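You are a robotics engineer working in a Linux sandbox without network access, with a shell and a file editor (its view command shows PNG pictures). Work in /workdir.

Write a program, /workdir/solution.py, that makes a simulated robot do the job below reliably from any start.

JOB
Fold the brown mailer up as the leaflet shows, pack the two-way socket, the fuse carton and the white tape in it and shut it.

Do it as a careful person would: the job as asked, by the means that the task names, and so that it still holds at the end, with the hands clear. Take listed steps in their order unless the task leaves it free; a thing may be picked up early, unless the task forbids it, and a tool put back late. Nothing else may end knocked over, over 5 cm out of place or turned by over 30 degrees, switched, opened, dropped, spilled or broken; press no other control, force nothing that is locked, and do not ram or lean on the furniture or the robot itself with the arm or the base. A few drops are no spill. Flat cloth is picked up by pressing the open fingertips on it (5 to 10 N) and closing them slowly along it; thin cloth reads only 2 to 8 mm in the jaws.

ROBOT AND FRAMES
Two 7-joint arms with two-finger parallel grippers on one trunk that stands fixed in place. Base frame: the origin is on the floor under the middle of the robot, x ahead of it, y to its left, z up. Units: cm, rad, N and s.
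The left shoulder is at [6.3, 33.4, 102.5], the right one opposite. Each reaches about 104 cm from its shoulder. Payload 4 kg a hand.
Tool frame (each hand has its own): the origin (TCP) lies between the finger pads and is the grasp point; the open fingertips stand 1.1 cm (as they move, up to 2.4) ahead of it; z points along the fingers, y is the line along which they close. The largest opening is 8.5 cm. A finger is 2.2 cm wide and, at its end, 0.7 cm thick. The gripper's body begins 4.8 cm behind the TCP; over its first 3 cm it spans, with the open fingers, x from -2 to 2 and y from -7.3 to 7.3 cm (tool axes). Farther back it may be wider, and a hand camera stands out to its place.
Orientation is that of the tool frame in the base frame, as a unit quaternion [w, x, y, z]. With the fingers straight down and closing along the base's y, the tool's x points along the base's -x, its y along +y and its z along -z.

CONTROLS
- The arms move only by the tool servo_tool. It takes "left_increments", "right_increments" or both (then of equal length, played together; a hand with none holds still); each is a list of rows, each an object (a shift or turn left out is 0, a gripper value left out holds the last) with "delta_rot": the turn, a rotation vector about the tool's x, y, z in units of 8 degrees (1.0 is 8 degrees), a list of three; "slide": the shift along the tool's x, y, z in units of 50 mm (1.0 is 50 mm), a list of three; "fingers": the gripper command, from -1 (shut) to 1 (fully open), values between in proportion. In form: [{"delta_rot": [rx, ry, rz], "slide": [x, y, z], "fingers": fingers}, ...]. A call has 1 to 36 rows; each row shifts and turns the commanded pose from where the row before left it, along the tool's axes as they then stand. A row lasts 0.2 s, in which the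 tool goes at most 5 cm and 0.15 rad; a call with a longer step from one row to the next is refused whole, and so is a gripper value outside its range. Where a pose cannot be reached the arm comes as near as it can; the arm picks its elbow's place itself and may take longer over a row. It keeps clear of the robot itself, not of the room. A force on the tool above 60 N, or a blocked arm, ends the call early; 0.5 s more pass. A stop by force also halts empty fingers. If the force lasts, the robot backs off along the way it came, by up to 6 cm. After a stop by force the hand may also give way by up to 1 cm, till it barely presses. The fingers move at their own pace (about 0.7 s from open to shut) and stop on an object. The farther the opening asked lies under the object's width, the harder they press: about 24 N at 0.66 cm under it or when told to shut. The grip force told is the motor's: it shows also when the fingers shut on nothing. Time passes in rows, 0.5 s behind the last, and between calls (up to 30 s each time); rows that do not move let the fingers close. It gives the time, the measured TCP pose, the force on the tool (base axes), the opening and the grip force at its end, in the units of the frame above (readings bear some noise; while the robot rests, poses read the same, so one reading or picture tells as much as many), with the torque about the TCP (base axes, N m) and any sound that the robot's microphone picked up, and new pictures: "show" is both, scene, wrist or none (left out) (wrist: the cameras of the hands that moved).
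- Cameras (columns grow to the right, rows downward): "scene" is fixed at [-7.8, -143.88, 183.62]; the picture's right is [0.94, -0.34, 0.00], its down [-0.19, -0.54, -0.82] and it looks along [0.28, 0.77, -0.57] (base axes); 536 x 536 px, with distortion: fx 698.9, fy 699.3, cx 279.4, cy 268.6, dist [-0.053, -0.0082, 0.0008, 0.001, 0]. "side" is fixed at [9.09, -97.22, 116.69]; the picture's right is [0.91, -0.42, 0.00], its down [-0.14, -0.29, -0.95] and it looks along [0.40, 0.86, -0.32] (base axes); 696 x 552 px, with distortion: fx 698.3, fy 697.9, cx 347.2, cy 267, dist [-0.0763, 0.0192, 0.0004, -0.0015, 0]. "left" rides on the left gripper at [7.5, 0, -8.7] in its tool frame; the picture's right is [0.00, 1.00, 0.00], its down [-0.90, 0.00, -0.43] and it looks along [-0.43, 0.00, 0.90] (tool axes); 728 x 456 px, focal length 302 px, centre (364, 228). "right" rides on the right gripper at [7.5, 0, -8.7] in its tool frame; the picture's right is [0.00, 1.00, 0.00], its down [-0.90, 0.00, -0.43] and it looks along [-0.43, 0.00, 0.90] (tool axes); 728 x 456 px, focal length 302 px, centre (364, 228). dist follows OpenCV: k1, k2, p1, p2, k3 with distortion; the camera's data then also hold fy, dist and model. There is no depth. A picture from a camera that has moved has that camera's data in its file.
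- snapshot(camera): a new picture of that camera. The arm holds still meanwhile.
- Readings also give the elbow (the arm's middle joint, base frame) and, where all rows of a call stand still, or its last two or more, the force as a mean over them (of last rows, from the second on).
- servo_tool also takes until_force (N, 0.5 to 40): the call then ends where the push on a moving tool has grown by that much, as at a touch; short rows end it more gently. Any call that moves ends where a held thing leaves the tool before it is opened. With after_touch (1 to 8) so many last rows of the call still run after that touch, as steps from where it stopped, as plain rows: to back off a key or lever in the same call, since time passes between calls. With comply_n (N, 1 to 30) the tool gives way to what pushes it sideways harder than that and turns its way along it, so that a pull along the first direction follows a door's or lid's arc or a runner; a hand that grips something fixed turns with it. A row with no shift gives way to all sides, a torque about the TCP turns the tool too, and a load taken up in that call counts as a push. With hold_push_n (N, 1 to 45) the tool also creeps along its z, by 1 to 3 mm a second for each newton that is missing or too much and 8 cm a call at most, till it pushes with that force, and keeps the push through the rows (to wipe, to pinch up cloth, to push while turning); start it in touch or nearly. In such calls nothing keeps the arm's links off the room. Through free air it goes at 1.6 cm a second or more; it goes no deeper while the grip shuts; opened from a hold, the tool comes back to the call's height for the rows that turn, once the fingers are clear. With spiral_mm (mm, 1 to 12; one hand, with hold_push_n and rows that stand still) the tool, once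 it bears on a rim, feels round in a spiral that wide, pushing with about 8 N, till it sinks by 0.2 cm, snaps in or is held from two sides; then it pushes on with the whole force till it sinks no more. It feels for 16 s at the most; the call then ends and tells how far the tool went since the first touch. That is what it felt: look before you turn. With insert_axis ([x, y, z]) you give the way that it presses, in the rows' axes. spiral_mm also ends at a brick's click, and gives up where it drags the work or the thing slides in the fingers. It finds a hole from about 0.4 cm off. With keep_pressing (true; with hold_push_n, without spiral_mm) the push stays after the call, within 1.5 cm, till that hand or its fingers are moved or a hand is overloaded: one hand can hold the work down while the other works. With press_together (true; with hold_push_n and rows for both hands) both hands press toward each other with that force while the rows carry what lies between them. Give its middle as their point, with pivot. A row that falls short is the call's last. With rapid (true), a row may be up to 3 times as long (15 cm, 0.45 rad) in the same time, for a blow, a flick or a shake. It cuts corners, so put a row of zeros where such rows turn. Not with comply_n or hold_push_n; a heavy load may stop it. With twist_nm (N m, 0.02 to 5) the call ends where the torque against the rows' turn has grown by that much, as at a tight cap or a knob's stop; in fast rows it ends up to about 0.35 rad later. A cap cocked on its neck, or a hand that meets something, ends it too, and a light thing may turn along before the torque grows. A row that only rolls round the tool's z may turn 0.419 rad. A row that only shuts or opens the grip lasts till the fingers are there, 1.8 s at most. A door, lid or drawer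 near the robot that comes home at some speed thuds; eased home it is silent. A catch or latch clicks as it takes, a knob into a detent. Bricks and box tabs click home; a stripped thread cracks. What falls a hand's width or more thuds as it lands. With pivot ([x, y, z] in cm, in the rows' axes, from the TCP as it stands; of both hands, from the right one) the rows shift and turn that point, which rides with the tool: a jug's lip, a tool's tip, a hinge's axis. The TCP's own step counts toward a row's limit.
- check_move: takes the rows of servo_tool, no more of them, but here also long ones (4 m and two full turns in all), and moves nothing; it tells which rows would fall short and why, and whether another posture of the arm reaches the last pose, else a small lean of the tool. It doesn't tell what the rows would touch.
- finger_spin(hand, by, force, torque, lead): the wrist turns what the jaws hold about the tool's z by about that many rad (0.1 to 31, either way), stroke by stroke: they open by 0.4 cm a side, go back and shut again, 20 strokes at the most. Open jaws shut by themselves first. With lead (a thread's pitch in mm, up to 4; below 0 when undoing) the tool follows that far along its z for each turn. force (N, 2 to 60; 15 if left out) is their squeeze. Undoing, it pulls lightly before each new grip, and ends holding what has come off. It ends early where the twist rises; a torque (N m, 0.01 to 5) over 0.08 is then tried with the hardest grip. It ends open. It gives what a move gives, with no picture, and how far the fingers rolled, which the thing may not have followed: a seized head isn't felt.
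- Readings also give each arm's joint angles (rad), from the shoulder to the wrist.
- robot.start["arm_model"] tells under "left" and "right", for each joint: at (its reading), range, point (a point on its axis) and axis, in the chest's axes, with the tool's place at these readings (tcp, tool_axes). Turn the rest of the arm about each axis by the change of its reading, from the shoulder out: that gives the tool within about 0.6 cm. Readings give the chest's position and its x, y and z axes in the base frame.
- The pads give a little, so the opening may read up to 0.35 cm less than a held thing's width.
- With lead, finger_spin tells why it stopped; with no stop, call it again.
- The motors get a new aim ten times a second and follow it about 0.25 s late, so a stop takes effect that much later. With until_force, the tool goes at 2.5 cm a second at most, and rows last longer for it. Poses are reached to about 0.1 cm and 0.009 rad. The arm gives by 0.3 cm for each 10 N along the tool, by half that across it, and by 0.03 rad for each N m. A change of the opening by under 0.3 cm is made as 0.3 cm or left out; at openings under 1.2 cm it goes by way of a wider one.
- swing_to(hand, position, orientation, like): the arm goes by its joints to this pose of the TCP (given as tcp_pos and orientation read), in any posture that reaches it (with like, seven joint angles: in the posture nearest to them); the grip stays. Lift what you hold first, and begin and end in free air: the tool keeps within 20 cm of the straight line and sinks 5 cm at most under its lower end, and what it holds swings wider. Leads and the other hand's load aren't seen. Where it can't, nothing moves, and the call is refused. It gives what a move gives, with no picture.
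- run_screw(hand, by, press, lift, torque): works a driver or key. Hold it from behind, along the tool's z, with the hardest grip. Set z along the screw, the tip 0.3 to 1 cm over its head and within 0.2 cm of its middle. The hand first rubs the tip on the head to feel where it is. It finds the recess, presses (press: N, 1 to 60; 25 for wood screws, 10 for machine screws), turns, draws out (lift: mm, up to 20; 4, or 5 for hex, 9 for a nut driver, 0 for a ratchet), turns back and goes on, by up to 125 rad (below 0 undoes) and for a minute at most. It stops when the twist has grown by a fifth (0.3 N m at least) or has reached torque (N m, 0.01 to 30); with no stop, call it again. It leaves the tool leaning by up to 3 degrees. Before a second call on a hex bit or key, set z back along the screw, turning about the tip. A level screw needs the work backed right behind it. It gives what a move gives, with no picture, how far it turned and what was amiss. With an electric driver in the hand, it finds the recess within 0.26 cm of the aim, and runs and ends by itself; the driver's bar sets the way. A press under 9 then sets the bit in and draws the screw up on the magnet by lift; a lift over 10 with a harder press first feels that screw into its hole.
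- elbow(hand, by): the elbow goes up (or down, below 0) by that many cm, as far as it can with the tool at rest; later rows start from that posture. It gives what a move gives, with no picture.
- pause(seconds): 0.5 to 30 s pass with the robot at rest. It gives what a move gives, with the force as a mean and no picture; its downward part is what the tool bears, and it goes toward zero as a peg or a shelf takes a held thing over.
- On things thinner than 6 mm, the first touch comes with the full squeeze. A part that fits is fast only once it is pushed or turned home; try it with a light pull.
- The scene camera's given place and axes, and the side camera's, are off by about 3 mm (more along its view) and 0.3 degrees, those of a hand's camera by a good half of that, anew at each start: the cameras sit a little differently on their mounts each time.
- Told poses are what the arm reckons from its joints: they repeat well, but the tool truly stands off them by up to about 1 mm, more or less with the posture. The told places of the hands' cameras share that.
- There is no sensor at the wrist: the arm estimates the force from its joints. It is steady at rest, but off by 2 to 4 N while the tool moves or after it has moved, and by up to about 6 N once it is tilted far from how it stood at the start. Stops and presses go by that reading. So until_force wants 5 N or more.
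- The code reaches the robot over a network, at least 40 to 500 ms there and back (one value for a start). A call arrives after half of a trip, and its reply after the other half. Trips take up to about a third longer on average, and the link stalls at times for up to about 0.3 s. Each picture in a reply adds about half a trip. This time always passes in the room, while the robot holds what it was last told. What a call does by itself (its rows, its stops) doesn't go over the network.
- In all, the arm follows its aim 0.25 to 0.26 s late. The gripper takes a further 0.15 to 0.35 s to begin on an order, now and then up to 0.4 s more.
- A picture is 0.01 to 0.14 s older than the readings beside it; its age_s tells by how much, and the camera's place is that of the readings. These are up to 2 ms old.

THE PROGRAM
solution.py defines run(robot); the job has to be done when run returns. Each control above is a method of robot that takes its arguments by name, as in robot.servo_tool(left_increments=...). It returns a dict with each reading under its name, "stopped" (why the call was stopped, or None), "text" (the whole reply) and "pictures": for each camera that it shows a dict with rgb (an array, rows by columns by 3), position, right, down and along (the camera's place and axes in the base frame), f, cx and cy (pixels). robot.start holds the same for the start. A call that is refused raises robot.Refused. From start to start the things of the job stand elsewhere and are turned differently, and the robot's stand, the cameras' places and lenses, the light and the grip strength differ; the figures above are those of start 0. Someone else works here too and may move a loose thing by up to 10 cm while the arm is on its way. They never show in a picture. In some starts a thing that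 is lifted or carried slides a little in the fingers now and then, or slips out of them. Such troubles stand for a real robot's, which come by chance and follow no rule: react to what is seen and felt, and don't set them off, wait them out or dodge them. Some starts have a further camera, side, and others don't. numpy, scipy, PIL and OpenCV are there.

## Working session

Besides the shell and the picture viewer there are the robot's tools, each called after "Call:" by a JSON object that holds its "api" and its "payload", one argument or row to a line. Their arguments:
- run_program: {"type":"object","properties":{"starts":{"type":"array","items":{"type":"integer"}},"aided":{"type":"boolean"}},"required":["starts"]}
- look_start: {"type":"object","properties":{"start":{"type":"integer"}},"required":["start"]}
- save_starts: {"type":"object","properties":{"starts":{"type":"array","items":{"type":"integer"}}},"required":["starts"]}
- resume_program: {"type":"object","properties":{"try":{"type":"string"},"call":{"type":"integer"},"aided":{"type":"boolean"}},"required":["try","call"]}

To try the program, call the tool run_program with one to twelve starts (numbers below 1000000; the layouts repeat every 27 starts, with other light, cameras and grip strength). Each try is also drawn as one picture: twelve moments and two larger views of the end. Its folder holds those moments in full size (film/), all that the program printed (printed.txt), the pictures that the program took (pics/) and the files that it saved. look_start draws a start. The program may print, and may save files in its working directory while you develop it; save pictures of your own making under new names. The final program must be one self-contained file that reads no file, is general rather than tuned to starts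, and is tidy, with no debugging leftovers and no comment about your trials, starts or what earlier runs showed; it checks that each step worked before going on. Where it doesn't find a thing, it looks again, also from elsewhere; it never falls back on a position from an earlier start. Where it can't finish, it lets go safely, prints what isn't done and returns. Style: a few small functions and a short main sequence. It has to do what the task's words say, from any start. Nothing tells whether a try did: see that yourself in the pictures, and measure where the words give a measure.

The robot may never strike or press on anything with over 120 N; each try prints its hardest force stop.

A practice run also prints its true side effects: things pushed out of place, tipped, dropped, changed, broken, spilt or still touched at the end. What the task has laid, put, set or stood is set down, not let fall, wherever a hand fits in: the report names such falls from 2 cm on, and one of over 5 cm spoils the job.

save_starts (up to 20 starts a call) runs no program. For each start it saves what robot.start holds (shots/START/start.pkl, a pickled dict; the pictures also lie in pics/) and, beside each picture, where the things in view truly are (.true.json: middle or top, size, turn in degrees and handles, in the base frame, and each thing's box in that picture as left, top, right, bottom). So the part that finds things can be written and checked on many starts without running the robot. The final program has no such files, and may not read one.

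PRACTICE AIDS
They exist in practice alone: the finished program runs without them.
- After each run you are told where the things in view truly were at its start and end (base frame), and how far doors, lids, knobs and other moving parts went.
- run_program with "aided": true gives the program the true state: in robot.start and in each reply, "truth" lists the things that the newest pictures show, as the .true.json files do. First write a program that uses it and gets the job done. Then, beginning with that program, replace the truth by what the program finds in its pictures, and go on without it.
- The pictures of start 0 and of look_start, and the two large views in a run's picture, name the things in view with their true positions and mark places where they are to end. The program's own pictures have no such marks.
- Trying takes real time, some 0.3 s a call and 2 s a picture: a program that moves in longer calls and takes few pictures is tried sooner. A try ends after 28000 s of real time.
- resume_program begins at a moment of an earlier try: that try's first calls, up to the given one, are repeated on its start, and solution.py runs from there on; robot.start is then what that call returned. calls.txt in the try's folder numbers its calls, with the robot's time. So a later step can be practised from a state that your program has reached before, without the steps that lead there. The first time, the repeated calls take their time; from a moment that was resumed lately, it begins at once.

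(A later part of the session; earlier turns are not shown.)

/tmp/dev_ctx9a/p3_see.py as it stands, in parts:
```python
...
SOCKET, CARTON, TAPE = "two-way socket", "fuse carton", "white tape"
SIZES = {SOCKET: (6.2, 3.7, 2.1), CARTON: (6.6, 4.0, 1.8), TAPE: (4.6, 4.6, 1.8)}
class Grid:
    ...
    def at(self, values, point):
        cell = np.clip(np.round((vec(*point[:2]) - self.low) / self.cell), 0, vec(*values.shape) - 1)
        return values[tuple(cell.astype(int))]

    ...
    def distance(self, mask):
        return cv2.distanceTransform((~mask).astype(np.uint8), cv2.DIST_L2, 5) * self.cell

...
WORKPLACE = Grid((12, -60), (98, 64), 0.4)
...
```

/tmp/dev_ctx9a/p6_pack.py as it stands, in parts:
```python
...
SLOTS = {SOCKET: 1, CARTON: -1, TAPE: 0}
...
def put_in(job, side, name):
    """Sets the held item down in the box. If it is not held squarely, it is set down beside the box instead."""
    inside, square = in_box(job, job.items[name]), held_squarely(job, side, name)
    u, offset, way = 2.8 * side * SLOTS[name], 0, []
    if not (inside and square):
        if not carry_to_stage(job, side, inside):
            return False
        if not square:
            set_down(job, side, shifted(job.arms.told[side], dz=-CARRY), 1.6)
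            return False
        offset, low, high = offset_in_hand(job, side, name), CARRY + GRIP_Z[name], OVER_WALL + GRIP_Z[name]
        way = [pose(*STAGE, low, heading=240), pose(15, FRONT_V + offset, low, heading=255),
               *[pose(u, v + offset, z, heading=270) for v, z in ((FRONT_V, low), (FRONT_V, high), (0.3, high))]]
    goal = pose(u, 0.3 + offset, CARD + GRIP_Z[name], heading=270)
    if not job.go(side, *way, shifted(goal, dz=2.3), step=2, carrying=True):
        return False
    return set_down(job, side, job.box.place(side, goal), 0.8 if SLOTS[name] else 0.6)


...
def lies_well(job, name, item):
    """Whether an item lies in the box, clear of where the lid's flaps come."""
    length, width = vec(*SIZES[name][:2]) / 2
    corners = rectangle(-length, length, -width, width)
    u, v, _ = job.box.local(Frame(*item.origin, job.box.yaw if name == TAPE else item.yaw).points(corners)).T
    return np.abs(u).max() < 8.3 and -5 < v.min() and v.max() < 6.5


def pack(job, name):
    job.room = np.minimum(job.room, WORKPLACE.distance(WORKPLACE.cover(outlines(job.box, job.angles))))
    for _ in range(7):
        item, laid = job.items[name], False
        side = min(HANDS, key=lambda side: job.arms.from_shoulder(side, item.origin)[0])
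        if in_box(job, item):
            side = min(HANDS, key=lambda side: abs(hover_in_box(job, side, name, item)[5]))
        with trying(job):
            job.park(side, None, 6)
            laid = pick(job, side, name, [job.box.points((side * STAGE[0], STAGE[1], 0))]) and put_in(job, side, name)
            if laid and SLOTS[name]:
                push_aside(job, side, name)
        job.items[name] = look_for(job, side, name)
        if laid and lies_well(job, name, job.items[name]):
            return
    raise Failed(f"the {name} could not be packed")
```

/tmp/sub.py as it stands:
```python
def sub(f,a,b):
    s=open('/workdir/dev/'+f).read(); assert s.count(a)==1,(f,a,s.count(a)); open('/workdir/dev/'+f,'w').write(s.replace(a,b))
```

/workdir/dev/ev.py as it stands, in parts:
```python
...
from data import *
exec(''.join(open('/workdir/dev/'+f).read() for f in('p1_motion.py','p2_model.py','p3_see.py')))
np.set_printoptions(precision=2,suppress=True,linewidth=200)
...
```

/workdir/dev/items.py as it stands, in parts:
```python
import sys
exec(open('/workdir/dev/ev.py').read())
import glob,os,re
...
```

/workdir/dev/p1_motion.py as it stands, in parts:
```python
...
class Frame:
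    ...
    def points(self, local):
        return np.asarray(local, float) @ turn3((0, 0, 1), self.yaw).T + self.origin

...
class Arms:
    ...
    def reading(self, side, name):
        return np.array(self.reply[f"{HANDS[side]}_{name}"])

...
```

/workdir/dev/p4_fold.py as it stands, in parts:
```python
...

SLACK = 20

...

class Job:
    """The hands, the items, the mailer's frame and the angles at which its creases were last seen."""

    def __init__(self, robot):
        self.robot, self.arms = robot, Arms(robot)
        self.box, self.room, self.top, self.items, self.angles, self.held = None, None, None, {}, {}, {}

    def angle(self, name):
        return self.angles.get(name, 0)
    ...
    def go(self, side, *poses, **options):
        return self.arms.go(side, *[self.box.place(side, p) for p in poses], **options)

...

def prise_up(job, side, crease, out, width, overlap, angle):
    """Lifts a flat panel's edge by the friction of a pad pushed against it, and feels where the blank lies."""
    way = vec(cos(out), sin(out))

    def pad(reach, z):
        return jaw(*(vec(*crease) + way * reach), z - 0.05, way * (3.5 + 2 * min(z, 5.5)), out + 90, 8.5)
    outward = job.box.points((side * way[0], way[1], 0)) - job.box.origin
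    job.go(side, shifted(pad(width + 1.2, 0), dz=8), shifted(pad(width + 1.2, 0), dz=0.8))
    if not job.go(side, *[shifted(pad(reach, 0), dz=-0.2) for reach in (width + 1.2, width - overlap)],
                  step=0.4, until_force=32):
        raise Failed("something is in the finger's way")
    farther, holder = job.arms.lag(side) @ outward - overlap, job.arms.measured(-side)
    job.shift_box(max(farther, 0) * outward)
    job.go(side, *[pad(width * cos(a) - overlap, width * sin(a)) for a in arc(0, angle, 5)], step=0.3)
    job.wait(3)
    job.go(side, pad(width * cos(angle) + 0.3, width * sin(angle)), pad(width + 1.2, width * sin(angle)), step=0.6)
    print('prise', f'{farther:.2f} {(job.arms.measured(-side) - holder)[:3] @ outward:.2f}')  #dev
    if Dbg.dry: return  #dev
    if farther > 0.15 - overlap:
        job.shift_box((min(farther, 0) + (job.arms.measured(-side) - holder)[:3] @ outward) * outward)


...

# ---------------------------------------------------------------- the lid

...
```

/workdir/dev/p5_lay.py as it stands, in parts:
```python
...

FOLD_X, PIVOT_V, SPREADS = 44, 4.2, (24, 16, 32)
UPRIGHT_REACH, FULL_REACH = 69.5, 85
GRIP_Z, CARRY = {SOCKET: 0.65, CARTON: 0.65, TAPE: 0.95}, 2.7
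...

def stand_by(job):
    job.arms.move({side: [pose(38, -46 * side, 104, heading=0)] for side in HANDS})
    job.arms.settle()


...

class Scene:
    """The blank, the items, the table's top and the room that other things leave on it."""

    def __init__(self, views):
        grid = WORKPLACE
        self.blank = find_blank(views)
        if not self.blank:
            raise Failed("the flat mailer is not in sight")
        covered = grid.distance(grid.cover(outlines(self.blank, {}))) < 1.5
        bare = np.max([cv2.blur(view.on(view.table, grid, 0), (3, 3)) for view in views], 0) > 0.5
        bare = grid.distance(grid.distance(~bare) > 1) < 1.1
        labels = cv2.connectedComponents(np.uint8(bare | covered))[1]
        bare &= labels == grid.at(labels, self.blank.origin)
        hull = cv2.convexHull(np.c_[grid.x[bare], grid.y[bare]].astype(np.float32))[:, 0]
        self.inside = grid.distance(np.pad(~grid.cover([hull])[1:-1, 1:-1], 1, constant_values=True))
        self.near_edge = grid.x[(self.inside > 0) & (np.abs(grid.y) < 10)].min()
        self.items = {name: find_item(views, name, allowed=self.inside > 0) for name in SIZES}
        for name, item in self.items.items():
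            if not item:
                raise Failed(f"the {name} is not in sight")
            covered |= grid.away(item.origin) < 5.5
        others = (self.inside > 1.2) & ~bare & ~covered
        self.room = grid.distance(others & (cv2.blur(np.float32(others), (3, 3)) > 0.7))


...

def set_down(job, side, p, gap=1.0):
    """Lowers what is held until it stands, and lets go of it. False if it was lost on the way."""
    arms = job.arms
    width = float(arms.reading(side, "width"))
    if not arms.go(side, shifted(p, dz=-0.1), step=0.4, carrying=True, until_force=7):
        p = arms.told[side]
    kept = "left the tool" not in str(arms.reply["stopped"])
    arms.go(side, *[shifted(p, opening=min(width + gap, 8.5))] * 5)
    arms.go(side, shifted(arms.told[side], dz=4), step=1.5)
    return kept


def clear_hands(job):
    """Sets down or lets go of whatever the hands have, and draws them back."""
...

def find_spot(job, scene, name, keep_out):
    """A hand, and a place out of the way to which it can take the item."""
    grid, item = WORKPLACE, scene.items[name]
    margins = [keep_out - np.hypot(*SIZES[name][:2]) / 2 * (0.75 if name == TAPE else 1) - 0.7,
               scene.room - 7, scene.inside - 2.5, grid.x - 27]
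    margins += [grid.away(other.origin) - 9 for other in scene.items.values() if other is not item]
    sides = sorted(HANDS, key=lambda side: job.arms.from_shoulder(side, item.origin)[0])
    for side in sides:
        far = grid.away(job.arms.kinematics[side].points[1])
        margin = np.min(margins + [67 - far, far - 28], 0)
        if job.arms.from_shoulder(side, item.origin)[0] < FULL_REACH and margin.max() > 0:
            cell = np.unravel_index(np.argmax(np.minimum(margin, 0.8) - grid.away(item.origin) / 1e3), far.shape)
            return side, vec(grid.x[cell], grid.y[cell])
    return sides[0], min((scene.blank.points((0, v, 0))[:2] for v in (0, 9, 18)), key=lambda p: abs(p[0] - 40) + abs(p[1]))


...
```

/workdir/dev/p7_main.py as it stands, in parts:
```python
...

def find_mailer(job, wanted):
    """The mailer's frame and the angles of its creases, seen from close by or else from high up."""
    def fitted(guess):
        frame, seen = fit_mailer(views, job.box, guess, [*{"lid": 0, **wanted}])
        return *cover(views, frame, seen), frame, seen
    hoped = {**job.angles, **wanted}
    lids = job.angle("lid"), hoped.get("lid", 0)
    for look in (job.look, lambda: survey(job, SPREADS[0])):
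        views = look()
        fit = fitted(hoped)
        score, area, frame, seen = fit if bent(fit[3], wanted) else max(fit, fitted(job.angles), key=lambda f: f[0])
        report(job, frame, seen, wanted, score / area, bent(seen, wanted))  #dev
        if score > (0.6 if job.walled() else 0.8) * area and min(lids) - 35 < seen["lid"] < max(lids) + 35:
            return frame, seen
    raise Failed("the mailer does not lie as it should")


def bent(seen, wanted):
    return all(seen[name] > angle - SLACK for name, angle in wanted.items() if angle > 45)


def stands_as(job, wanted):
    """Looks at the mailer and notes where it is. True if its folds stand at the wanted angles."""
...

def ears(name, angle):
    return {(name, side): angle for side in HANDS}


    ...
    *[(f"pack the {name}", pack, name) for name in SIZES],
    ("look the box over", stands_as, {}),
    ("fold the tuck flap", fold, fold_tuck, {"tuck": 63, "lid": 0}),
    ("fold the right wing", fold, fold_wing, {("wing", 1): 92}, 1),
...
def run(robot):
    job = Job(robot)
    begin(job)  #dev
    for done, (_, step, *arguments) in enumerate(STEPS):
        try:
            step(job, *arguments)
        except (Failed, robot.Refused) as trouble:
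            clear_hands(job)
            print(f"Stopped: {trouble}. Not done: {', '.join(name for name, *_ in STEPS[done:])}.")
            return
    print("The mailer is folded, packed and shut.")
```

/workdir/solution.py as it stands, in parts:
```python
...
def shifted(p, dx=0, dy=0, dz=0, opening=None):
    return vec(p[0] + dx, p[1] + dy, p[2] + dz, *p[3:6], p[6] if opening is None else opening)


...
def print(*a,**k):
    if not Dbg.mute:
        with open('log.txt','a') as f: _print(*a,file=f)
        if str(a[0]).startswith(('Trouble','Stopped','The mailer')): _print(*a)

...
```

```bash
cd /workdir; grep -h "LOOK ok lid:-\?[0-9]* 0\.\|tuck:[2-7]\|rw:\|lw:9" runs/06[23]*/log.txt | sed -E 's/.*fit +e\(([^)]*)\).*/\1/' | python3 -c "
import sys,numpy as np
a=np.array([[float(x) for x in l.split(',')] for l in sys.stdin if l[0] in '-0123456789' and l.count(',')==2 and 'LOOK' not in l]); print(len(a),np.abs(a).max(0),a.std(0),a.mean(0))"
cat > /tmp/e.py <<'E'
import sys; sys.path.insert(0,'/tmp')
from sub import sub
sub('p6_pack.py','''shifted(goal, dz=2.3), step=2, carrying=True)''','''shifted(goal, dz=2.3), step=3.2, carrying=True)''')
sub('p6_pack.py','''        if laid and lies_well(job, name, job.items[name]):
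''','''        stands_as(job, {})
        if (laid or not SLOTS[name]) and lies_well(job, name, job.items[name]):
''')
sub('p7_main.py','''    ("look the box over", stands_as, {}),
''','')
E
python3 /tmp/e.py; dev/final; wc solution.py; grep -n "state()\|report(\|#dev" solution.py; python3 -m pyflakes solution.py 2>&1 | head; awk 'length>120' solution.py
```

```text
62 [0.3  0.32 2.  ] [0.10166729 0.14646094 0.71255283] [ 0.03629032 -0.045       0.19677419]
 1341  7653 60839 solution.py
python3.13: No module named pyflakes
            top, trial = max(((score(b), b) for b in [by, *(by + step * ways), *(by - step * ways)]), key=lambda t: t[0])
        score = cv2.filter2D(brown, -1, 2 * np.float32(inside) - (patch.distance(inside) < 2), borderType=cv2.BORDER_CONSTANT)
            if arms.reading(side, "width") > 1.2 and arms.go(side, shifted(grip, dz=CARRY, opening=0), step=1, carrying=True):
    return sides[0], min((scene.blank.points((0, v, 0))[:2] for v in (0, 9, 18)), key=lambda p: abs(p[0] - 40) + abs(p[1]))
                      if WORKPLACE.at(keep_out, item.origin) < np.hypot(*SIZES[name][:2]) / 2 * (0.75 if name == TAPE else 1)
```

```bash
cd /workdir; cp -r dev /tmp/dev_ctx9b; cat > /tmp/e.py <<'E'
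import sys,re; sys.path.insert(0,'/tmp')
from sub import sub
D='/workdir/dev/'
def cut(f,first,nxt):
    s=open(D+f).read(); a=s.index(first); b=s.index(nxt,a) if nxt else len(s)
    open(D+f,'w').write(s[:a]+s[b:]); return s[a:b].rstrip('\n')+'\n\n\n'
job=cut('p4_fold.py','class Job:','def prise_up')
cut('p4_fold.py','SLACK = 20','def jaw')
stand=cut('p5_lay.py','def stand_by','class Scene')
clear=cut('p5_lay.py','def set_down','def find_spot')
check=cut('p7_main.py','def find_mailer','def ears')
lid=cut('p4_fold.py','# ---------------------------------------------------------------- the lid',None)
s=open(D+'p4_fold.py').read().rstrip('\n')+'\n'; open(D+'p4_fold.py','w').write(s)
open(D+'p3b_job.py','w').write('\n\n# ---------------------------------------------------------------- acting and checking\n\nSLACK, LID_SLACK, SPREADS = 20, 7, (24, 16, 32)\n\n\n'+(job+stand+clear+check).rstrip('\n')+'\n')
open(D+'p6b_lid.py','w').write('\n\n'+lid.rstrip('\n')+'\n')
sub('p5_lay.py','FOLD_X, PIVOT_V, SPREADS = 44, 4.2, (24, 16, 32)','FOLD_X, PIVOT_V = 44, 4.2')
sub('p3b_job.py','''    return all(seen[name] > angle - SLACK for name, angle in wanted.items() if angle > 45)''',
'''    return all(seen[name] > angle - (LID_SLACK if name == "lid" else SLACK)
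               for name, angle in wanted.items() if angle > 45)''')
sub('p3_see.py','''            top, trial = max(((score(b), b) for b in [by, *(by + step * ways), *(by - step * ways)]), key=lambda t: t[0])
''','''            near = [by, *(by + step * ways), *(by - step * ways)]
            top, trial = max(zip(map(score, near), near), key=lambda pair: pair[0])
''')
sub('p3_see.py','''        score = cv2.filter2D(brown, -1, 2 * np.float32(inside) - (patch.distance(inside) < 2), borderType=cv2.BORDER_CONSTANT)
''','''        kernel = 2 * np.float32(inside) - (patch.distance(inside) < 2)
        score = cv2.filter2D(brown, -1, kernel, borderType=cv2.BORDER_CONSTANT)
''')
sub('p5_lay.py','''            if arms.reading(side, "width") > 1.2 and arms.go(side, shifted(grip, dz=CARRY, opening=0), step=1, carrying=True):
''','''            lifted = shifted(grip, dz=CARRY, opening=0)
            if arms.reading(side, "width") > 1.2 and arms.go(side, lifted, step=1, carrying=True):
''')
sub('p5_lay.py','''    return sides[0], min((scene.blank.points((0, v, 0))[:2] for v in (0, 9, 18)), key=lambda p: abs(p[0] - 40) + abs(p[1]))
''','''    on_the_blank = [scene.blank.points((0, v, 0))[:2] for v in (0, 9, 18)]
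    return sides[0], min(on_the_blank, key=lambda p: abs(p[0] - 40) + abs(p[1]))
''')
sub('p5_lay.py','''    margins = [keep_out - np.hypot(*SIZES[name][:2]) / 2 * (0.75 if name == TAPE else 1) - 0.7,
               scene.room - 7, scene.inside - 2.5, grid.x - 27]
''','''    margins = [keep_out - radius_of(name) - 0.7, scene.room - 7, scene.inside - 2.5, grid.x - 27]
''')
sub('p5_lay.py','''                      if WORKPLACE.at(keep_out, item.origin) < np.hypot(*SIZES[name][:2]) / 2 * (0.75 if name == TAPE else 1)
''','''                      if WORKPLACE.at(keep_out, item.origin) < radius_of(name)
''')
sub('p5_lay.py','''class Scene:''','''def radius_of(name):
    return np.hypot(*SIZES[name][:2]) / 2 * (0.75 if name == TAPE else 1)


class Scene:''')
sub('p7_main.py','''        except (Failed, robot.Refused) as trouble:
            clear_hands(job)
            print(f"Stopped''','''        except Exception as trouble:
            clear_hands(job)
            print(f"Stopped''')
P='p1_motion.py p2_model.py p3_see.py p3b_job.py p5_lay.py p4_fold.py p6_pack.py p6b_lid.py'
for f in ('all','final'):
    s=open(D+f).read().replace('p1_motion.py p2_model.py p3_see.py p4_fold.py p5_lay.py p6_pack.py',P); open(D+f,'w').write(s)
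E
python3 /tmp/e.py; dev/final; cat > dev/unused.py <<'E'
import ast,re,collections
s=open('/workdir/solution.py').read(); t=ast.parse(s)
names=collections.Counter(re.findall(r'\w+',s))
for n in ast.walk(t):
    if isinstance(n,(ast.FunctionDef,ast.ClassDef)) and names[n.name]<2: print('unused',n.name)
    if isinstance(n,ast.Name) and isinstance(n.ctx,ast.Store) and names[n.id]<2: print('unused',n.id)
for f in ast.walk(t):
    if isinstance(f,ast.FunctionDef):
        st={n.id for n in ast.walk(f) if isinstance(n,ast.Name) and isinstance(n.ctx,ast.Store)}|{a.arg for a in f.args.args}
        ld={n.id for n in ast.walk(f) if isinstance(n,ast.Name) and isinstance(n.ctx,ast.Load)}
        if st-ld-{'_','self'}: print(f.name,st-ld-{'_','self'})
print(sorted(((f.end_lineno-f.lineno+1,f.name) for f in ast.walk(t) if isinstance(f,ast.FunctionDef)),reverse=True)[:8])
E
python3 dev/unused.py; awk 'length>120' solution.py; grep -n "^# ---" solution.py; grep -n -B3 -A2 "^# ---" solution.py | grep -c '^[0-9]*-$'; sed -n 1,12p solution.py; tail -50 solution.py
```

```text
unused run
[(29, 'shut_lid'), (27, 'move'), (26, 'fold_side'), (25, 'pick'), (24, 'lay_out'), (22, 'fold_back'), (21, 'roll_side'), (21, 'make_panels')]
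42:# ---------------------------------------------------------------- hand poses
258:# ---------------------------------------------------------------- the blank
309:# ---------------------------------------------------------------- seeing
477:# ---------------------------------------------------------------- acting and checking
639:# ---------------------------------------------------------------- making room
865:# ---------------------------------------------------------------- folding
1122:# ---------------------------------------------------------------- packing
1226:# ---------------------------------------------------------------- the lid
1314:# ---------------------------------------------------------------- the job
27
"""Folds the mailer, packs the socket, the fuse carton and the tape in it and shuts it."""
import re
from contextlib import contextmanager, suppress

import cv2
import numpy as np
from scipy.spatial.transform import Rotation as Rot

HANDS = {1: "right", -1: "left"}
FINGERS_DOWN = np.diag([1.0, -1.0, -1.0])
TABLE, FREE_AIR = 72.0, 80.5

    job.go(-1, astride(50, 63), step=0.6)
    job.go(-1, *[astride(50, t) for t in arc(63, 121)], step=0.3)
    job.go(-1, *[astride(a, 121) for a in arc(50, 66)], step=0.3)
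    job.go(-1, pressing(66), step=0.4)
    job.go(-1, *map(pressing, arc(66, 91)), step=0.3, until_force=20)
    job.wait(10)
    job.arms.go(-1, shifted(job.arms.told[-1], dz=6), step=0.3)
    job.park(-1, 60)
    job.let_go(1)
    job.park(1, 60)


# ---------------------------------------------------------------- the job

def ears(name, angle):
    return {(name, side): angle for side in HANDS}


def side_wall(side):
    return {(name, side): 90 for name in ("outer", "top", "inner")}


STEPS = [
    ("lay the blank out", lay_out),
    ("fold the front wall", fold, fold_front, {"front": 89, **ears("front ear", -20)}),
    ("fold the back wall", fold, fold_back, {"back": 89, ("wing", -1): 14, **ears("back ear", -22)}),
    ("fold the right ears", fold, fold_ears, {"front": 82, ("front ear", 1): 88, ("back ear", 1): 88}, 1),
    ("fold the left ears", fold, fold_ears, {"front": 80, ("front ear", -1): 88, ("back ear", -1): 88}, -1),
    ("square the walls up", fold, square_up, {"front": 89, ("wing", -1): -4, "lid": -12}),
    ("fold the right wall", fold, fold_side, side_wall(1), 1),
    ("fold the left wall", fold, fold_side, side_wall(-1), -1),
    ("place the box", fold, place_box, {}),
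    *[(f"pack the {name}", pack, name) for name in SIZES],
    ("fold the tuck flap", fold, fold_tuck, {"tuck": 63, "lid": 0}),
    ("fold the right wing", fold, fold_wing, {("wing", 1): 92}, 1),
    ("fold the left wing", fold, fold_wing, {("wing", -1): 92}, -1),
    ("shut the lid", fold, shut_lid, {"lid": 90, "tuck": 90}),
    ("draw the hands back", stand_by)]


def run(robot):
    job = Job(robot)
    for done, (_, step, *arguments) in enumerate(STEPS):
        try:
            step(job, *arguments)
        except Exception as trouble:
            clear_hands(job)
            print(f"Stopped: {trouble}. Not done: {', '.join(name for name, *_ in STEPS[done:])}.")
            return
    print("The mailer is folded, packed and shut.")
```

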